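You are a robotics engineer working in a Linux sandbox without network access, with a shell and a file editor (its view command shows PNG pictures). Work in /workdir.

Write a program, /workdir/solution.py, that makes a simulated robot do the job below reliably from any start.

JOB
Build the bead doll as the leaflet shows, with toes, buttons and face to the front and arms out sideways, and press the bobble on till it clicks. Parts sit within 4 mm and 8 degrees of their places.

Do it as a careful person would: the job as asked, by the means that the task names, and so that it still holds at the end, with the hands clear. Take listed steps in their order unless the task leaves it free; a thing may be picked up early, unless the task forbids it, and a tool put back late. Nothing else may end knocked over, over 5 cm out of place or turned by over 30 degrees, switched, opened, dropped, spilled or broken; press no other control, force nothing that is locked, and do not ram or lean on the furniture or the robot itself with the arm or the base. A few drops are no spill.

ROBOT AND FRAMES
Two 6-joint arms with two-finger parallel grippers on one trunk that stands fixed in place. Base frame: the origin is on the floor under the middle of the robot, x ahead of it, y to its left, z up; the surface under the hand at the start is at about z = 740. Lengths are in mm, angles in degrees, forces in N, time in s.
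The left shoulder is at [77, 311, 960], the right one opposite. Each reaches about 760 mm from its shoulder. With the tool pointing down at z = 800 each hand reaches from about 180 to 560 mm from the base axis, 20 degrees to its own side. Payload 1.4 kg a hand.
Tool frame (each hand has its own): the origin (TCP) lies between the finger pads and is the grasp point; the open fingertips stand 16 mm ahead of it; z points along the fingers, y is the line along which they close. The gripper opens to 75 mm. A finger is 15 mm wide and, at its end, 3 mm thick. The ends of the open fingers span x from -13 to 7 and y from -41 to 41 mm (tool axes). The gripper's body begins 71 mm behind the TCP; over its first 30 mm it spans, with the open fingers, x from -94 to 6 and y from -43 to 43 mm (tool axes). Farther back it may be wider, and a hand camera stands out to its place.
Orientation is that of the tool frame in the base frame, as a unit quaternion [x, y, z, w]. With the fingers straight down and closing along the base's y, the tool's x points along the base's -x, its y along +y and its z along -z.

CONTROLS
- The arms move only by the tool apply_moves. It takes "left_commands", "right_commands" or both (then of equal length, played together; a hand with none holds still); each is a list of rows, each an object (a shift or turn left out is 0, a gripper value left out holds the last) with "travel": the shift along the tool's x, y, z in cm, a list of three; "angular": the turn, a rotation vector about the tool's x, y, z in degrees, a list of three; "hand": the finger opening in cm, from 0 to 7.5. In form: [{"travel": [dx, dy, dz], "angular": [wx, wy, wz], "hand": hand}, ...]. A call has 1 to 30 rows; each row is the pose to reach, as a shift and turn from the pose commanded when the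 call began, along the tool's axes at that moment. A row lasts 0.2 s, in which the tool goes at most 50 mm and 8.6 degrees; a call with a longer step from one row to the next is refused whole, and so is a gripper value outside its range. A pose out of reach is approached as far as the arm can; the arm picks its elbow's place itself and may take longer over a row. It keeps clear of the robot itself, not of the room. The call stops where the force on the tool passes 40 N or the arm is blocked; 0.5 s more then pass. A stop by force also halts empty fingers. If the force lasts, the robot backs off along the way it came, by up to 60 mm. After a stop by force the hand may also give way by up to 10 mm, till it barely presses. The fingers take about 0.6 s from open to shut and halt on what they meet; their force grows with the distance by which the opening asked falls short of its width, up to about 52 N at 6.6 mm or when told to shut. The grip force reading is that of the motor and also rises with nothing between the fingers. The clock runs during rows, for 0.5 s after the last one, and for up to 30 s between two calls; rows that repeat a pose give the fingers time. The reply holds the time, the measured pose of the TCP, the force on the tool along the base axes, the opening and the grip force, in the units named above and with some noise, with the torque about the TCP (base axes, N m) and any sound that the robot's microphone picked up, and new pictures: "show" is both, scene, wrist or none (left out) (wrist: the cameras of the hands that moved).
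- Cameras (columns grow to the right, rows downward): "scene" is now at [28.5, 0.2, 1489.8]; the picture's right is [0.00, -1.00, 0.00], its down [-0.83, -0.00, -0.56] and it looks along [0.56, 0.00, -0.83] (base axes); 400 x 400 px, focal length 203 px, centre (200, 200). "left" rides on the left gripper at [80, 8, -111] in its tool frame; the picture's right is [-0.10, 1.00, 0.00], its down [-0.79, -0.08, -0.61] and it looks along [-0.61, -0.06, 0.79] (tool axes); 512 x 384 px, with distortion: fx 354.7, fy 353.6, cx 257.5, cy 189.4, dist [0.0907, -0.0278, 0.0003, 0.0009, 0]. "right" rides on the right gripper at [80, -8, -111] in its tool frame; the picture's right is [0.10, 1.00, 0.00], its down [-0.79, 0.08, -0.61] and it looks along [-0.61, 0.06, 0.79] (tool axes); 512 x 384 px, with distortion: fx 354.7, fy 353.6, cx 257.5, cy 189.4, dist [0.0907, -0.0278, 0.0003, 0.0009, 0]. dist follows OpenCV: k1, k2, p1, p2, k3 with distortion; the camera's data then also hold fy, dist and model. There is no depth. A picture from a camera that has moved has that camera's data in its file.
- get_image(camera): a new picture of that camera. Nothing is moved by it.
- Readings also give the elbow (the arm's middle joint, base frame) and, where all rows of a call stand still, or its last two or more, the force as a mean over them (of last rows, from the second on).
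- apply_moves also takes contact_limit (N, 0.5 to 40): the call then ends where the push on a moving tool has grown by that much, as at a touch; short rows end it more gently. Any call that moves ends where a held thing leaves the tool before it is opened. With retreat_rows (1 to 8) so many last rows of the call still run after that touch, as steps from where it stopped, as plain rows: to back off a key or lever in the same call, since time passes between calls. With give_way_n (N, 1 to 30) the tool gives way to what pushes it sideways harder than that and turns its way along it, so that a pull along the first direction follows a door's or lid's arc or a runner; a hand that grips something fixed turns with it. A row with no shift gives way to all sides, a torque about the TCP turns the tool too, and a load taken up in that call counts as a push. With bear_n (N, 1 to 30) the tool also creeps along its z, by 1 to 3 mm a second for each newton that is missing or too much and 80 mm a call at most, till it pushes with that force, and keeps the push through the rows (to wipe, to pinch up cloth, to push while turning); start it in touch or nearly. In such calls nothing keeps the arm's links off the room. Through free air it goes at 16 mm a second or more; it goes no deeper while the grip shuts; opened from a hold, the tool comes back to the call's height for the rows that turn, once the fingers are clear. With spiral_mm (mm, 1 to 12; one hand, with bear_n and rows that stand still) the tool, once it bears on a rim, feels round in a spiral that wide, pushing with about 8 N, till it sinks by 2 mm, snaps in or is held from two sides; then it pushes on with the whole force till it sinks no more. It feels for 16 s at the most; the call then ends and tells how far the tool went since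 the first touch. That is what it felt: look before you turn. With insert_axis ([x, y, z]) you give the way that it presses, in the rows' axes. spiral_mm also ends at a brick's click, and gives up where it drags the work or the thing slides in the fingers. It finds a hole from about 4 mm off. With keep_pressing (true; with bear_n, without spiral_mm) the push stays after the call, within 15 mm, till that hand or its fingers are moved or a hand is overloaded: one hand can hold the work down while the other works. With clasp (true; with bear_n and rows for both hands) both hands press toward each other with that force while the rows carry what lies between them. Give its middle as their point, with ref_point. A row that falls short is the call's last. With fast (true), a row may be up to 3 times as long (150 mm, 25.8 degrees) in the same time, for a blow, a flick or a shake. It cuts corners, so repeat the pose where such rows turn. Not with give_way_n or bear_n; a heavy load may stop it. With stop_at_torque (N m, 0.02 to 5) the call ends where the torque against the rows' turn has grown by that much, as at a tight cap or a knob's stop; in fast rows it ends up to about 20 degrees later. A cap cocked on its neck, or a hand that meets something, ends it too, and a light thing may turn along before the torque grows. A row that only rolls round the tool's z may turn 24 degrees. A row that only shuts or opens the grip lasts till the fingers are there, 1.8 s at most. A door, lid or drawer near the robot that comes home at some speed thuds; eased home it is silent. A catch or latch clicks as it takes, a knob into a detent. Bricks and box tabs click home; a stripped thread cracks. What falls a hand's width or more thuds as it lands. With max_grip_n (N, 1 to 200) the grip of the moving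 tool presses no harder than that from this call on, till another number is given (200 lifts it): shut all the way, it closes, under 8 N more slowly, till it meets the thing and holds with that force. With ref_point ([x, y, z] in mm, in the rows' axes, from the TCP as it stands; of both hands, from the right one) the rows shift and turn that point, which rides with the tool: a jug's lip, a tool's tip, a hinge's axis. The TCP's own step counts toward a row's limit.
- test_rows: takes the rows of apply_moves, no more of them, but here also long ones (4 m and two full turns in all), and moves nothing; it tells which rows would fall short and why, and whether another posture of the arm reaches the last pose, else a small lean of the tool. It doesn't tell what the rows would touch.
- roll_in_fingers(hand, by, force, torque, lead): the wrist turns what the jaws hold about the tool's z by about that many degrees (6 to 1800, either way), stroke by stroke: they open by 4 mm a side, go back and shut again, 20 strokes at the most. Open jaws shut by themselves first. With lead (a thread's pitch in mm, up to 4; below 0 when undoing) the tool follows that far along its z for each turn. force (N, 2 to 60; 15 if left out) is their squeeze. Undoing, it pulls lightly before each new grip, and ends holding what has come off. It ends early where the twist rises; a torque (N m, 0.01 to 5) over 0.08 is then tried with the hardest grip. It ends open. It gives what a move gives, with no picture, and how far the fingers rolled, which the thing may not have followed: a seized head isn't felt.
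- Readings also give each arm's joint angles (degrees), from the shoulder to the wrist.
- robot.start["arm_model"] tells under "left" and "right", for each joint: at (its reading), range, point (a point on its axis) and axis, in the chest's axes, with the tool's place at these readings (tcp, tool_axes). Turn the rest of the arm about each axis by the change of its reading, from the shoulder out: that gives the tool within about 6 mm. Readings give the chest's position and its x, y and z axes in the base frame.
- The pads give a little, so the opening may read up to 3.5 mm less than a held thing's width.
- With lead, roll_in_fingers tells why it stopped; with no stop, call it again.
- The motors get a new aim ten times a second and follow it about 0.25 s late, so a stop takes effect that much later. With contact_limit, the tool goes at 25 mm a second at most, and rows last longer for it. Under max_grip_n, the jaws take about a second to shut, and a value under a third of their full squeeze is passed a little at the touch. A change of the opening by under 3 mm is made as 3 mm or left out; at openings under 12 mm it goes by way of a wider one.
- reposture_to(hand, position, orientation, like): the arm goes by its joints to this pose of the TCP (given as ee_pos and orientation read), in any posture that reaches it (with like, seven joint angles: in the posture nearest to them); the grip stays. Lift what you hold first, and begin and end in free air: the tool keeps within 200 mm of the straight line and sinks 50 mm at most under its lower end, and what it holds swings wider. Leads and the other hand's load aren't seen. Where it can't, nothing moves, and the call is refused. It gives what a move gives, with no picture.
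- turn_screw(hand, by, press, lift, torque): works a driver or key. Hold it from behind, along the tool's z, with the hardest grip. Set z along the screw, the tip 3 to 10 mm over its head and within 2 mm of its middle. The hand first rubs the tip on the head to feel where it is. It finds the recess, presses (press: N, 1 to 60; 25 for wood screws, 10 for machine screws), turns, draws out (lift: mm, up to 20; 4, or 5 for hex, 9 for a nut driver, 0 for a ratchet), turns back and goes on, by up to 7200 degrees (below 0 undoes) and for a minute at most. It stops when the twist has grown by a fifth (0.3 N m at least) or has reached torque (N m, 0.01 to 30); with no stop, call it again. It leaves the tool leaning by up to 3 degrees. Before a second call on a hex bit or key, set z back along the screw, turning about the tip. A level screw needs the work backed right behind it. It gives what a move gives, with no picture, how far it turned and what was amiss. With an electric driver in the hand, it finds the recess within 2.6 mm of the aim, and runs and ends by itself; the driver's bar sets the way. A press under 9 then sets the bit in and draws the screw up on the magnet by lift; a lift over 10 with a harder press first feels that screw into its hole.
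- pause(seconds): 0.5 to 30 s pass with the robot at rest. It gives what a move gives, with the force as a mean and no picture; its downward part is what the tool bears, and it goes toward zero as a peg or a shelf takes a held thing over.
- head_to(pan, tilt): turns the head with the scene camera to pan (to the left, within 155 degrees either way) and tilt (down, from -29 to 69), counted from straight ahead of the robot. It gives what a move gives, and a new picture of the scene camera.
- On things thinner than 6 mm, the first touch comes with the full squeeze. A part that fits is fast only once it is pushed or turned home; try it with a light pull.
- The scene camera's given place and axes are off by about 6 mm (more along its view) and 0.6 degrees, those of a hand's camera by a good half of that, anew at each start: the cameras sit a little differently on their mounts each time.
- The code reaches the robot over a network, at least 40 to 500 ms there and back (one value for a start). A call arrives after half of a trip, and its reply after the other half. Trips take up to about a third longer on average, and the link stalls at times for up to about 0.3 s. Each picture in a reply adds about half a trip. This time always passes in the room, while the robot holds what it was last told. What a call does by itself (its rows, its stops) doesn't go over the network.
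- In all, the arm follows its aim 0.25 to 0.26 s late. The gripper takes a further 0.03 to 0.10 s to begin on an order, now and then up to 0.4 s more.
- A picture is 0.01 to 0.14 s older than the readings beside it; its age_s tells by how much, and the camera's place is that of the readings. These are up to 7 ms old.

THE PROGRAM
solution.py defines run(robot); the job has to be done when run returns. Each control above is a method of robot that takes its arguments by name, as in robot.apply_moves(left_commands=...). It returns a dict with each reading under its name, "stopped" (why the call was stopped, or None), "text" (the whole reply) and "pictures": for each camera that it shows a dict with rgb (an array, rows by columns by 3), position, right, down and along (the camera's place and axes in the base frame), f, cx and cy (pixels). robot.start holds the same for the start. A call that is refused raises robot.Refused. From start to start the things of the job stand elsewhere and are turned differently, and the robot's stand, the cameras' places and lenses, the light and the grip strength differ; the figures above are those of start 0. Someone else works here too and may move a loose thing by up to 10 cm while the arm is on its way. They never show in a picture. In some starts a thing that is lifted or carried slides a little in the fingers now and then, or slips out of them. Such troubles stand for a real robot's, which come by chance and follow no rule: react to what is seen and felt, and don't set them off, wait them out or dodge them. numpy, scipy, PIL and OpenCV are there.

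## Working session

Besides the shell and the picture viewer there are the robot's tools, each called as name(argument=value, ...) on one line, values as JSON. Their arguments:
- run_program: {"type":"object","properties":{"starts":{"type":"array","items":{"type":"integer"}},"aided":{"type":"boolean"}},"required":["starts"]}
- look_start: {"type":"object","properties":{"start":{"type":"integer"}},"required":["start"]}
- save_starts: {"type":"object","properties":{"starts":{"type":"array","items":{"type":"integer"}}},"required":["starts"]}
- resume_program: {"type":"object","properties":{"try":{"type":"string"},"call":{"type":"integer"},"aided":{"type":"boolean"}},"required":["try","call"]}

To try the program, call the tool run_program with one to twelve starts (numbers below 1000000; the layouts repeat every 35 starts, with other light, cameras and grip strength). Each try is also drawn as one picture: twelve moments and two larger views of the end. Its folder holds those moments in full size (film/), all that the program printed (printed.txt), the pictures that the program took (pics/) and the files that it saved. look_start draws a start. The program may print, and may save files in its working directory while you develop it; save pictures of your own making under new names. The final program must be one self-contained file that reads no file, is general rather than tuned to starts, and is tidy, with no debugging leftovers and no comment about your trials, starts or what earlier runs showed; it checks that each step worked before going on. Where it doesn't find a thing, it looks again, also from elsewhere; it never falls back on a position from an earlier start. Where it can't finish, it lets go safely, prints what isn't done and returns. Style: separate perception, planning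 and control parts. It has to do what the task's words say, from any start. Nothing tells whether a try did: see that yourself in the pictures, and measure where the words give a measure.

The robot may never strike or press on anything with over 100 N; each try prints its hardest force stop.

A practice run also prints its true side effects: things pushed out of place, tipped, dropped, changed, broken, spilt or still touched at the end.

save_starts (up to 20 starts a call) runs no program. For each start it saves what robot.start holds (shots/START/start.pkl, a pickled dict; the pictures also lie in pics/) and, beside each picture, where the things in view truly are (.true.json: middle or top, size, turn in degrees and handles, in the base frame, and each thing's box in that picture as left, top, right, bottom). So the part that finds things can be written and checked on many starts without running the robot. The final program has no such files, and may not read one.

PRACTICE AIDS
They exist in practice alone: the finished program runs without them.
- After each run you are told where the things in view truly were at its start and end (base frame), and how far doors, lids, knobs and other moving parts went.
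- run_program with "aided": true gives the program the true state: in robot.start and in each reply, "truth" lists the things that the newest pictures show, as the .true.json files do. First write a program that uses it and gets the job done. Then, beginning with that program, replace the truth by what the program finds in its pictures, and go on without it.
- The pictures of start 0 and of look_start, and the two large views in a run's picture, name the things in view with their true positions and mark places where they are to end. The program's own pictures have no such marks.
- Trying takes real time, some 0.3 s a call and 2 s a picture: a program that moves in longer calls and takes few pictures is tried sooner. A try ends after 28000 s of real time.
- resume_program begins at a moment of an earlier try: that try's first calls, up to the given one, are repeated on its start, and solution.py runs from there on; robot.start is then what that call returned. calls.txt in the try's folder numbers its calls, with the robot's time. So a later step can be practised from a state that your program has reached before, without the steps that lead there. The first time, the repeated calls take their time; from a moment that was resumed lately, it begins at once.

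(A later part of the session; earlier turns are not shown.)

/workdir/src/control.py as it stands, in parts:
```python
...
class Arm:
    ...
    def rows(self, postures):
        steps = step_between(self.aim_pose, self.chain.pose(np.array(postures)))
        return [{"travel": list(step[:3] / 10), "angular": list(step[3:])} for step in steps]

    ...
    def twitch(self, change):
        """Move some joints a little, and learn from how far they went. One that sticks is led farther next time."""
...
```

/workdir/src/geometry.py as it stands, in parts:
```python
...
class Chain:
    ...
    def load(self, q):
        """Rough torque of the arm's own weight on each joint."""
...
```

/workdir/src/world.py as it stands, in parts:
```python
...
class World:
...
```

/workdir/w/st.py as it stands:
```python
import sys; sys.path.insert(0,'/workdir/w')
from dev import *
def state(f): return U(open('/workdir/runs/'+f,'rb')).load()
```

View /workdir/w/a.png

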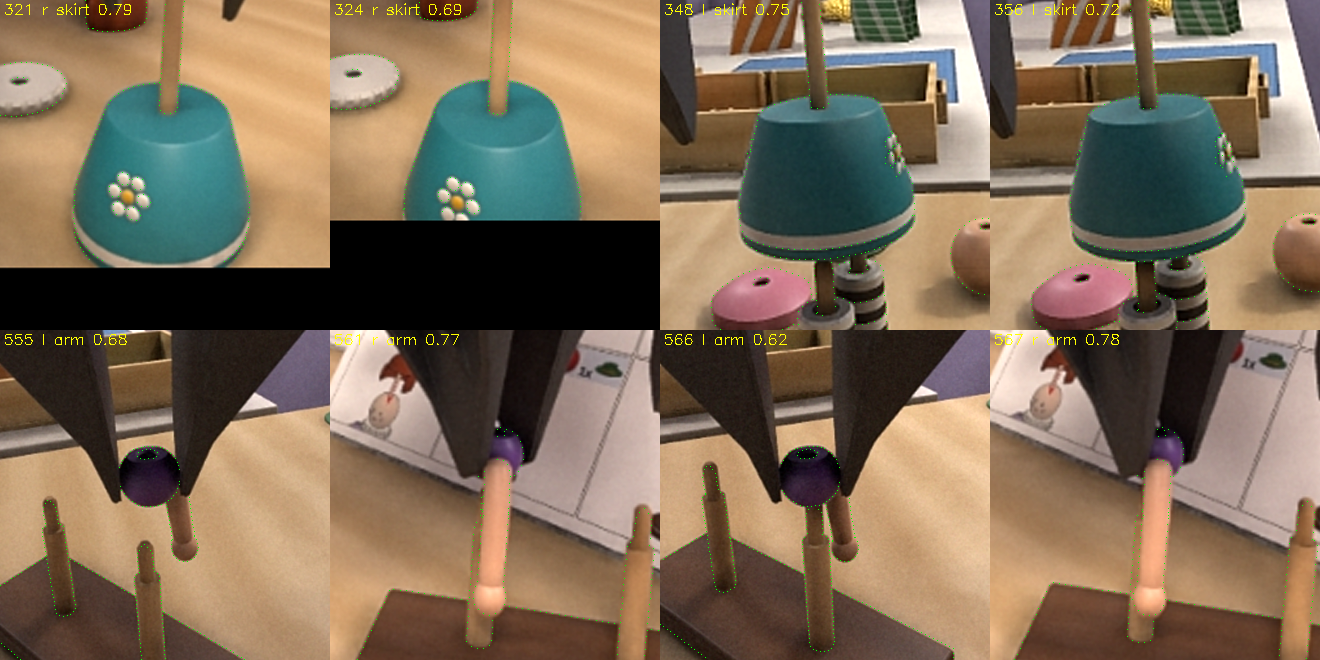

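```bash
cd /workdir; export OMP_NUM_THREADS=1; sed -n 89p runs/019_start10/moves.txt | cut -c90-420; cat > w/drag2.py <<'E'
import sys; sys.path.insert(0,'/workdir/w')
from st import *
from PIL import Image,ImageDraw
np.set_printoptions(precision=2)
W=World(pickle.load(open('/workdir/shots/2/start.pkl','rb')))
e=np.loadtxt('/workdir/runs/019_start2/twitch.txt'); e=e[e[:,1]==0]
q,c,m,dr=e[:,2:8],e[:,8:14],e[:,14:20],e[:,20:32].reshape(-1,2,6); L=np.abs(W.arms['left'].chain.load(q))
im=Image.new('RGB',(1500,900),'white'); D=ImageDraw.Draw(im)
for r,j in enumerate((1,3,4)):
    last=0; rows=[]
    for i in range(len(e)):
        if i and np.abs(q[i]-q[i-1]-m[i-1]).max()>1: last=0
        if abs(c[i,j])>.1:
            sg=np.sign(c[i,j]); y=dr[i,int(sg<0),j]+(c[i,j]-m[i,j])*sg-Arm.LOAD_DRAG[j]*L[i,j]; rows.append((y,sg,last*sg,abs(c[i,j]),q[i,j]+m[i,j],m[i,j]*sg>.08,e[i,0]))
        if abs(m[i,j])>.1: last=np.sign(m[i,j])
    a=np.array(rows)
    print(j,[(k,round(a[(a[:,2]==k)&(a[:,5]>0),0].mean(),2),round(a[(a[:,2]==k)&(a[:,5]>0),0].std(),2),int((a[:,2]==k).sum())) for k in (1,-1,0)])
    for col,x in enumerate((np.minimum(a[:,3],4),a[:,4],a[:,6])):
        D.rectangle((col*500,r*300,col*500+499,r*300+299),outline='gray'); D.text((col*500+5,r*300+3),f'j{j} x {x.min():.1f}..{x.max():.1f}',fill='black')
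        for k in range(len(a)):
            u=col*500+10+480*(x[k]-x.min())/np.ptp(x); v=r*300+290-a[k,0]*170
            D.ellipse((u-2,v-2,u+2,v+2),fill=('red' if a[k,1]>0 else 'blue') if a[k,5] else None,outline='red' if a[k,1]>0 else 'blue')
im.save('/workdir/w/a.png')
E
python w/drag2.py
```

```text
 out of reach, approached as far as the arm can': "row 8 (row 8: the arm would meet the robot's body; short by 8.0 mm and 1.0 degrees)", "left joints allow a turn about the tool's z of": [0.0, -170.0]}
1 [(1, np.float64(0.48), np.float64(0.19), 134), (-1, np.float64(0.6), np.float64(0.15), 49), (0, np.float64(0.43), np.float64(0.17), 20)]
3 [(1, np.float64(0.59), np.float64(0.25), 146), (-1, np.float64(0.5), np.float64(0.26), 68), (0, np.float64(0.39), np.float64(0.27), 20)]
4 [(1, np.float64(0.69), np.float64(0.14), 47), (-1, np.float64(0.7), np.float64(0.18), 52), (0, np.float64(0.66), np.float64(0.15), 22)]
```

View /workdir/w/a.png

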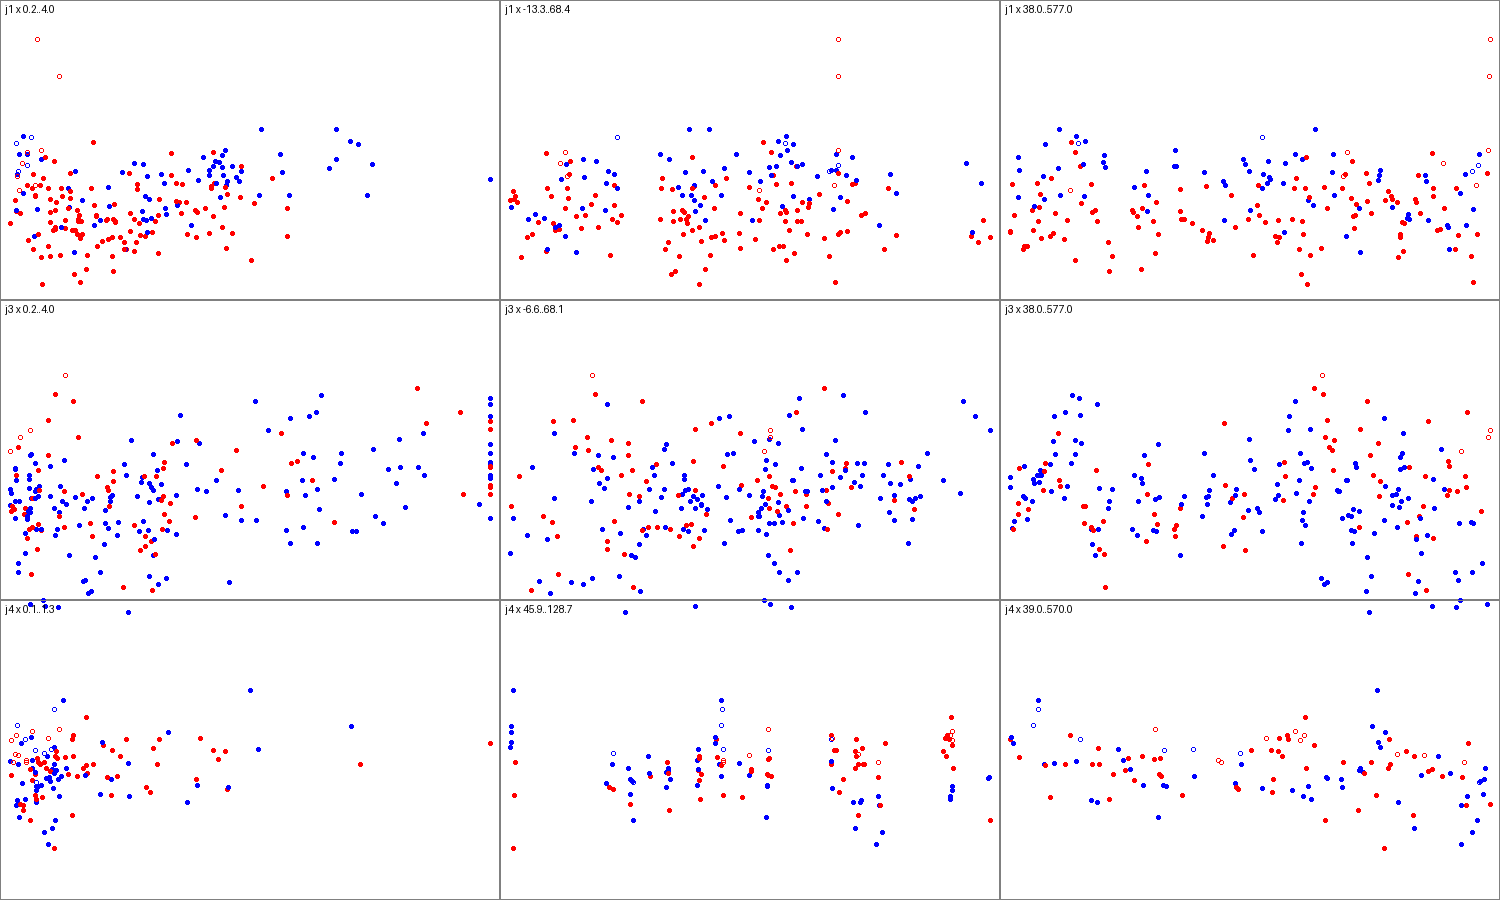

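```bash
cd /workdir; ls; wc -l src/*.py w/*.py w/*.sh; cat solution.py
```

```text
pics
runs
shots
solution.py
src
start0
w
   152 src/control.py
   146 src/doll.py
   171 src/geometry.py
   117 src/hands.py
   139 src/job.py
   323 src/planning.py
   347 src/scene.py
   220 src/shapes.py
   224 src/vision.py
   245 src/world.py
    89 w/base.py
    97 w/boot.py
    17 w/cand.py
    29 w/col.py
    29 w/crops.py
     3 w/crops2.py
    81 w/dev.py
    20 w/drag.py
    23 w/drag2.py
    45 w/ds.py
    53 w/fake.py
    33 w/fing.py
    44 w/fing2.py
    38 w/kerr.py
    46 w/kerr2.py
    46 w/kin.py
    11 w/lay.py
    10 w/lay2.py
    11 w/maps.py
    34 w/plan.py
    23 w/plan2.py
    10 w/q.py
    71 w/shape.py
    11 w/sheet.py
    17 w/sol_survey.py
     3 w/st.py
    38 w/survey.py
    69 w/tr.py
     7 w/truth.py
   161 w/vis.py
    19 w/votes.py
    30 w/xarm.py
    25 w/zoom.py
     5 w/zs.py
     3 w/lg.sh
  3335 total
import sys; sys.path.insert(0,'/workdir/w')
import dev
def run(robot): dev.run(robot,dict(stop='bobble'))
```

```bash
cd /workdir; cat src/geometry.py src/shapes.py
```

```text
import numpy as np
from scipy.spatial.transform import Rotation
# ---- begin
# ======================================================================================
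# Geometry: poses are 4 x 4 matrices, lengths in mm, angles in degrees
# ======================================================================================
X, Y, Z = np.eye(3)
SIDES = ("left", "right")


def opposite(side):
    return SIDES[side == SIDES[0]]


def unit(v):
    return v / np.linalg.norm(v, axis=-1, keepdims=True)


def wrap(angle):
    return (angle + 180.0) % 360.0 - 180.0


def skew(v):
    return np.cross(np.eye(3), np.asarray(v, float)[..., None, :])


def turn(axis, angle):
    """Rotation matrices about one unit axis."""
    k = skew(axis)
    a = np.radians(angle)[..., None, None]
    return np.eye(3) + np.sin(a) * k + (1 - np.cos(a)) * (k @ k)


def rotation(vector):
    return Rotation.from_rotvec(np.array(vector, float), degrees=True).as_matrix()


def rotation_vector(matrix):
    return Rotation.from_matrix(matrix).as_rotvec(degrees=True)


def pose(position=(0, 0, 0), axes=np.eye(3)):
    position, axes = np.asarray(position, float), np.asarray(axes, float)
    out = np.zeros(np.broadcast_shapes(position.shape[:-1], axes.shape[:-2]) + (4, 4))
    out[..., :3, :3], out[..., :3, 3], out[..., 3, 3] = axes, position, 1
    return out


def inverse(t):
    axes = np.swapaxes(t[..., :3, :3], -1, -2)
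    return pose(-(axes @ t[..., :3, 3:])[..., 0], axes)


def apply(t, points):
    return points @ np.swapaxes(t[..., :3, :3], -1, -2) + t[..., None, :3, 3]


def shifted(t, shift):
    return pose(t[..., :3, 3] + shift, t[..., :3, :3])


def nudged(t, step):
    """The pose after a shift and a turn, both along its own axes."""
    return t @ pose(step[..., :3], rotation(step[..., 3:]))


def step_between(a, b):
    """The inverse of nudged."""
    d = inverse(a) @ b
    return np.concatenate([d[..., :3, 3], rotation_vector(d[..., :3, :3])], -1)


def upright(position, yaw=0.0):
    return pose(position, turn(Z, yaw))


def yaw_of(t):
    return np.degrees(np.arctan2(t[..., 1, 0] - t[..., 0, 1], t[..., 0, 0] + t[..., 1, 1]))


def tilt_of(t):
    return np.degrees(np.arccos(np.clip(t[..., 2, 2], -1, 1)))


def bearing(v):
    return np.degrees(np.arctan2(v[..., 1], v[..., 0]))


def tool_axes(heading, pitch):
    """Fingers down, swung forward by pitch, with the hand's camera looking along heading."""
    return turn(Z, heading) @ turn(Y, 180.0 - np.asarray(pitch, float))


def signed_angle(a, b, axis):
    return np.degrees(np.arctan2(np.cross(a, b) @ axis, (a * b).sum(-1) - (a @ axis) * (b @ axis)))


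class Chain:
    """Kinematics of one arm, for many postures at once."""

    JOINTS = [0, 1, 3, 4, 5, 6]
    MASSES = np.array([1.3, 1.0, 0.45, 0.4, 0.7])

    def __init__(self, start, side):
        model = start["arm_model"][side]
        chest = pose(start["chest position"], np.transpose(start["chest axes"]))
        self.home = np.array(model["at"])[self.JOINTS]
        self.low, self.high = np.array(model["range"])[self.JOINTS].T
        self.points = apply(chest, np.array(model["point"])[self.JOINTS])
        self.axes = unit(np.array(model["axis"])[self.JOINTS] @ chest[:3, :3].T)
        self.tool = chest @ pose(model["tcp"], rotation(rotation_vector(np.transpose(model["tool_axes"]))))
        self.base = self.points[0]
        self.wrist = self.points[5] + self.axes[5] * ((self.points[4] - self.points[5]) @ self.axes[5])

    def forward(self, q):
        """The tool's pose, and a point on each joint's axis and its direction."""
        q = np.asarray(q, float)
        frame, points, axes = np.eye(4), [], []
        for i, (point, axis) in enumerate(zip(self.points, self.axes)):
            r = turn(axis, q[..., i] - self.home[i])
            frame = frame @ pose(point - r @ point, r)
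            points.append(frame[..., :3, :3] @ point + frame[..., :3, 3])
            axes.append(frame[..., :3, :3] @ axis)
        return frame @ self.tool, np.stack(points, -2), np.stack(axes, -2)

    def pose(self, q):
        return self.forward(q)[0]

    def jacobian(self, q, point=None):
        """Shift of a point that rides with the tool, and turn of the tool, for a degree of each joint."""
        tool, points, axes = self.forward(q)
        point = tool[:3, 3] if point is None else point
        return np.vstack([np.radians(np.cross(axes, point - points)).T, axes.T])

    def load(self, q):
        """Rough torque of the arm's own weight on each joint."""
        tool, points, axes = self.forward(q)
        centres = np.concatenate([(points[..., 1:3, :] + points[..., 2:4, :]) / 2, points[..., 4:, :],
                                  apply(tool, np.array([[-45.0, 0, -85]]))], -2)
        carried = np.triu(np.tile(self.MASSES, (6, 1)), -1)
        moments = carried @ centres - carried.sum(1)[:, None] * points
        return 0.00981 * (axes[..., 1] * moments[..., 0] - axes[..., 0] * moments[..., 1])

    def solve(self, tool):
        """Joint angles for tool poses, and by how many degrees the elbow is from being stretched out."""
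        yaw_axis, pitch_axis, swing_axis, roll_axis = self.axes[[0, 1, 4, 5]]
        motion = tool @ inverse(self.tool)
        wrist = motion[..., :3, :3] @ self.wrist + motion[..., :3, 3]
        yaw = signed_angle(self.wrist - self.base, wrist - self.base, yaw_axis)
        back = turn(yaw_axis, -yaw)
        rest = back @ motion[..., :3, :3]
        pointing = rest @ roll_axis
        sense = np.sign(np.cross(swing_axis, roll_axis) @ pitch_axis)
        swing = sense * np.degrees(np.arcsin(np.clip(pointing @ pitch_axis, -1, 1)) - np.arcsin(roll_axis @ pitch_axis))
        pitch = signed_angle(roll_axis, pointing, pitch_axis)
        before_roll = turn(pitch_axis, pitch) @ turn(swing_axis, swing)
        roll = signed_angle(swing_axis, (np.swapaxes(before_roll, -1, -2) @ rest) @ swing_axis, roll_axis)
        reach = ((back @ (wrist - self.base)[..., None])[..., 0] + self.base - self.points[1]
                 - turn(pitch_axis, pitch) @ (self.wrist - self.points[3]))
        upper, fore = self.points[2] - self.points[1], self.points[3] - self.points[2]
        cosine = ((reach ** 2).sum(-1) - upper @ upper - fore @ fore) / (2 * np.linalg.norm(upper) * np.linalg.norm(fore))
        bend = np.degrees(np.arccos(np.clip(cosine, -1, 1)))
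        elbow = bend - signed_angle(upper, fore, pitch_axis)
        shoulder = signed_angle(upper + turn(pitch_axis, elbow) @ fore, reach, pitch_axis)
        q = self.home + np.stack([yaw, shoulder, elbow, pitch - shoulder - elbow, swing, roll], -1)
        middle = (self.low + self.high) / 2
        return middle + wrap(q - middle), np.where(np.abs(cosine) < 1, bend - 12, -90.0)

    def room(self, q):
        """By how many degrees the joints keep off their limits."""
        return np.minimum(q - self.low, self.high - q).min(-1)
from geometry import *
from functools import lru_cache
from collections import namedtuple
from scipy.spatial import ConvexHull
# ---- begin
# ======================================================================================
# Shapes: every part is a few convex solids. Its hole runs along z and its front faces -y.
# ======================================================================================
TABLE = 740.0

# A paint is given against the table top, by how magenta, how warm and how bright it is (see log_colour),
# followed by the spread of each. Rivals are paints that are easily mistaken for it.
PAINTS = {
    "red": (0.5, 0.28, -0.6, 0.15, 0.13, 0.5), "auburn": (0.16, 0.32, -0.6, 0.075, 0.12, 0.45),
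    "walnut": (0.08, -0.045, -0.85, 0.035, 0.085, 0.35), "white": (0.05, -0.14, 0.2, 0.028, 0.05, 0.45),
    "pink": (0.34, -0.05, 0.0, 0.095, 0.075, 0.42), "purple": (0.51, -0.36, -0.35, 0.125, 0.09, 0.45),
    "skin": (0.066, 0.025, 0.0, 0.025, 0.05, 0.38), "green": (-0.32, -0.28, -0.45, 0.12, 0.075, 0.45),
    "teal": (-0.27, -0.65, -0.45, 0.12, 0.17, 0.45), "yellow": (-0.36, 0.42, -0.2, 0.14, 0.15, 0.42),
    "beech": (-0.007, 0.05, -0.25, 0.04, 0.055, 0.4), "black": (0.04, -0.28, -1.4, 0.06, 0.14, 0.5),
    "hole": (0.1, -0.2, -1.5, 0.6, 0.6, 0.65), "rose": (0.3, 0.04, -0.2, 0.14, 0.1, 0.5),
    "limb": (0.066, 0.025, -0.1, 0.028, 0.05, 0.38), "table": (0.0, 0.0, 0.0, 0.021, 0.04, 0.32),
}
RIVALS = {"purple": "pink", "pink": "purple", "red": "pink", "limb": "walnut"}
PAINT_NAMES = list(PAINTS)
PAINT_TABLE = np.array(list(PAINTS.values()), np.float32)
BEVELS = unit(np.array([d for d in np.ndindex(3, 3, 3) if d != (1, 1, 1)]) - 1.0)


class Solid:
    """A convex solid of one paint. A mark is a small spot that shows which way a part faces."""

    def __init__(self, paint, corners, mark=False):
        self.paint, self.corners, self.mark = PAINT_NAMES.index(paint), np.asarray(corners, float), mark
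        self.planes = np.unique(np.round(ConvexHull(self.corners).equations, 4), axis=0).astype(np.float32)
        self.centre = (self.corners.min(0) + self.corners.max(0)) / 2
        self.radius = np.linalg.norm(self.corners - self.centre, axis=1).max()

    def hit(self, origin, rays):
        """Distance along each ray to the solid, infinite where it misses."""
        found = np.full(len(rays), np.inf)
        offset = self.centre - origin
        near = np.flatnonzero(offset @ offset - (rays @ offset) ** 2 < self.radius ** 2)
        if len(near):
            slope = rays[near].astype(np.float32) @ self.planes[:, :3].T
            depth = -(self.planes[:, :3] @ origin + self.planes[:, 3]).astype(np.float32)
            with np.errstate(divide="ignore", invalid="ignore"):
                crossing = depth / slope
            enter = np.where(slope < 0, crossing, 0).max(1)
            found[near] = np.where(enter < np.where(slope >= 0, crossing, np.inf).min(1), enter, np.inf)
        return found

    def skin(self, spacing):
        """Points strewn over the surface."""
        low, high = self.corners.min(0), self.corners.max(0)
        grid = np.stack(np.meshgrid(*[np.linspace(a, b, int((b - a) / spacing) + 2) for a, b in zip(low, high)]), -1)
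        grid = grid.reshape(-1, 3)
        height = grid @ self.planes[:, :3].T + self.planes[:, 3]
        gap = height.max(1)
        points = (grid - gap[:, None] * self.planes[height.argmax(1), :3])[np.abs(gap) < 0.6 * spacing]
        return np.vstack([self.corners, points])


def lathe(profile, at=(0, 0, 0), sides=32, arc=None):
    a = np.radians(np.linspace(0, 360, sides, endpoint=False) if arc is None else np.linspace(*arc, sides))
    return np.vstack([np.c_[r * np.cos(a), r * np.sin(a), np.full(sides, z)] for r, z in profile]) + at


def ball(radius, at, low=-0.99, high=0.99, sides=24, rings=11):
    a = np.linspace(np.arcsin(low), np.arcsin(high), rings)
    return lathe(zip(np.cos(a), np.sin(a)), sides=sides) * radius + at


def block(low, high):
    return np.array([np.where(pick, high, low) for pick in np.ndindex(2, 2, 2)], float)


def peg(radius, foot, top, x=0.0):
    return Solid("beech", lathe([(radius, foot), (radius, top - 3.5), (0.7, top)], (x, 0, 0), 16))


def hole(height, radius=3.4, x=0.0):
    return Solid("hole", lathe([(radius, height - 0.15), (radius, height + 0.15)], (x, 0, 0), 16))


def limb(a, b, radius):
    return Solid("limb", np.vstack([ball(radius, end, sides=12, rings=7) for end in (a, b)]))


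def spot(paint, size, radius, angle, height):
    """A mark on a round part, at an angle from its front."""
    return Solid(paint, apply(upright((0, 0, height), angle), ball(size, (0, -radius, 0), sides=10, rings=5)), True)


def part_shapes():
    both = (-1, 1)
    petals = np.radians(np.arange(30, 390, 60))
    return {
        "plinth": [Solid("walnut", lathe([(54.8, 0), (54.8, 8.1)], sides=48)),
                   Solid("walnut", lathe([(50.1, 8.1), (50.1, 14.4), (48.7, 15.2)], sides=48)),
                   *[peg(2.9, 15.2, 85, 15 * s) for s in both]],
        "rest": [Solid("walnut", block((-64.3, -24.4, 0), (64.3, 24.4, 9))),
                 *[Solid("beech", lathe([(4.45, 9), (4.45, 51.4)], (26 * s, 0, 0), 16)) for s in both],
                 *[peg(2.6, 51.4, 65, 26 * s) for s in both]],
        "shoe": [Solid("red", lathe([(10.2, 0), (10.2, 12.7), (8.7, 14.1)])),
                 Solid("red", ball((9.5, 12.2, 7.4), (0, -17.5, 3.8), low=-0.5)), hole(14.1, 3.6),
                 spot("yellow", (2.8, 2.8, 1.5), 18.4, 0, 11.7)],
        "stocking": [Solid("white", lathe([(9, 0), (9, 34.4), (8.4, 35)], sides=24)), hole(35), hole(0),
                     *[Solid("black", lathe([(9.1, z), (9.1, z + 3.4)], sides=24)) for z in (3.3, 11.3, 19.3, 27.3)]],
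        "skirt": [Solid("teal", lathe([(28.75, 0), (28.75, 11.3), (19.9, 39), (16.7, 39.9)])), peg(2.9, 39.9, 175),
                  Solid("white", lathe([(29.05, 3.2), (29.05, 7.2)])),
                  *[spot("white", (2, 1.2, 2), 24.9 - 1.1 * np.cos(a), face + 11.3 * np.sin(a), 24 + 4.9 * np.cos(a))
                    for a in petals for face in (0, 180)]],
        "flounce": [Solid("pink", lathe([(24.85, 0), (24.85, 7.5), (15.2, 14.3), (11.4, 14.6)])), hole(14.6, 4)],
        "sash": [Solid("yellow", lathe([(14.2, 0), (14.2, 6.8), (12.7, 8.2)])), hole(8.2)],
        "bodice": [Solid("purple", lathe([(13.1, 0), (15.25, 14.6), (15.4, 32.3), (12.7, 35.2)])),
                   Solid("purple", block((-31, -4.45, 13.8), (31, 4.45, 19.3))), hole(35.2),
                   *[peg(2.6, 19.3, 34.1, 27 * s) for s in both],
                   *[spot("white", 2.1, r, 0, z) for r, z in ((14, 8.8), (15, 17.7), (15, 26.6))]],
        "arm": [Solid("purple", ball(9.6, (0, 0, 7.4), -0.77, 0.77)), hole(14.8, 3.2), hole(0, 3.2),
                limb((11.1, 0, 5.3), (16.5, 0, -6.5), 4.2), limb((16.5, 0, -6.5), (20.5, 0, -30.8), 4.2),
                Solid("limb", ball(5.3, (20.6, 0, -32.5), sides=16, rings=7))],
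        "ruff": [Solid("white", lathe([(18.9, 0), (20.6, 4.7), (19.2, 6.9)])), hole(6.9)],
        "head": [Solid("skin", ball(19, (0, 0, 15.8), -0.83, 0.84, 32, 13)), hole(31.7),
                 *[spot("black", (1.7, 1.3, 2.2), 18.4, 19 * s, 17.2) for s in both],
                 *[spot("rose", 1.9, 18.3, 32 * s, 12) for s in both], spot("red", (3, 1.2, 1.3), 17.6, 0, 9.3)],
        "wig": [Solid("auburn", lathe([(22.4, 18.2), (18.9, 27), (11.8, 33.3)])),
                Solid("auburn", lathe([(24, 0), (22.4, 18.2)], sides=22, arc=(-24, 204))), hole(33.3),
                *[Solid("auburn", ball((2.7, 2.7, 9.6), (20.4 * s, -11.7, 9.1), sides=12, rings=7)) for s in both]],
        "hat": [Solid("green", lathe([(27, 0), (27, 1.8), (14.5, 4)])),
                Solid("green", lathe([(14.5, 1.8), (14.5, 13.3), (12.4, 15.5)])),
                Solid("yellow", lathe([(15.1, 2), (15.1, 7.5)])), hole(15.5)],
        "bobble": [Solid("red", ball(9.7, (0, 0, 8.5), -0.875, 0.995, 32, 13))],
    }


SHAPES = part_shapes()

# How many there are of each kind, the paints of its bulk, and the turn after which it looks the same again
# (0: any). Kinds that are easily told apart come first.
Kind = namedtuple("Kind", "count paints period")
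KINDS = {
    "skirt": Kind(1, ("teal",), 180), "hat": Kind(1, ("green", "yellow"), 0), "wig": Kind(1, ("auburn",), 360),
    "bodice": Kind(1, ("purple",), 360), "plinth": Kind(1, ("walnut",), 180), "flounce": Kind(1, ("pink",), 0),
    "sash": Kind(1, ("yellow",), 0), "shoe": Kind(2, ("red",), 360), "bobble": Kind(1, ("red",), 0),
    "ruff": Kind(1, ("white",), 0), "stocking": Kind(2, ("white", "black"), 0), "head": Kind(1, ("skin",), 360),
    "rest": Kind(1, ("walnut",), 180), "arm": Kind(2, ("purple", "limb"), 360),
}
MARKED = ("plinth", "skirt", "bodice", "head", "wig")
SHAPED = ("wig", "bodice", "shoe", "rest", "arm")
YAWS = np.arange(0.0, 360.0, 4.0)
POST = 51.4


@lru_cache(None)
def bulk(kind):
    return [solid for solid in SHAPES[kind] if PAINT_NAMES[solid.paint] in KINDS[kind].paints and not solid.mark]


@lru_cache(None)
def plain(kind):
    """What can be fitted of a part while it is not known which way it faces."""
    return bulk(kind) if kind in ("plinth", "skirt") else [solid for solid in SHAPES[kind] if not solid.mark]


@lru_cache(None)
def middle_of(kind):
    return np.average([solid.centre for solid in bulk(kind)], axis=0,
                      weights=[ConvexHull(solid.corners).volume for solid in bulk(kind)])


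@lru_cache(None)
def attitudes(kind):
    """The poses in which a part rests on a table at the origin, the usual one first."""
    found = [pose(Z * POST * (kind == "arm"))]
    if kind in ("plinth", "rest"):
        return found
    planes = ConvexHull(np.vstack([solid.corners for solid in SHAPES[kind] if not solid.mark])).equations
    heights = -(planes[:, :3] @ middle_of(kind) + planes[:, 3])
    feet = middle_of(kind) + heights[:, None] * planes[:, :3]
    stable = (feet @ planes[:, :3].T + planes[:, 3]).max(1) < 0.1
    for plane in planes[stable][np.argsort(heights[stable])]:
        ups = np.array([place[2, :3] for place in found])
        if kind in SHAPED:
            apart = np.arccos(np.clip(ups @ -plane[:3], -1, 1))
        else:
            apart = np.abs(np.arccos(ups[:, 2]) - np.arccos(np.clip(-plane[2], -1, 1)))
        if apart.min() > 0.75 and -plane[3] < 50:
            axes = Rotation.align_vectors([Z], [-plane[:3]])[0].as_matrix()
            found.append(pose(-plane[3] * Z - axes @ middle_of(kind) * [1, 1, 0], axes))
    return found


@lru_cache(None)
def skin_points(kind):
    spacing = 7.0 if kind in ("plinth", "rest") else 3.5
    points = np.vstack([solid.skin(spacing if solid.radius > 45 else 3.5) for solid in SHAPES[kind] if not solid.mark])
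    return points[np.sort(np.unique(np.round(points / 3.0), axis=0, return_index=True)[1])]


# The hand, in the tool's frame. A finger is given by sections: z, x from, x to, y from, y to.
OPEN = 75.0
FINGER = ((15.7, -6.0, 5.8, 0.0, 2.9), (-11.1, -29.5, 5.8, 0.75, 7.2), (-62.0, -76.0, 6.2, 4.15, 27.3))
CAMERA_BOX = {"left": (87.0, 8.0, -120.0), "right": (87.0, -8.0, -120.0)}


def finger_corners(lower, upper):
    return np.array([(x, y, section[0]) for section in (lower, upper) for x in section[1:3] for y in section[3:]])


@lru_cache(64)
def finger_shape(opening):
    return [Solid("black", (finger_corners(*FINGER[i:i + 2]) + Y * opening / 2) * [1, sign, 1])
            for sign in (-1, 1) for i in (0, 1)]


@lru_cache(64)
def palm_shape(opening):
    half = opening / 2 + 28
    return [Solid("black", block((-97, -half, -84), (9, half, -66))),
            Solid("black", lathe([(30, -200), (30, -84)], (-44, 0, 0), 12))]
```

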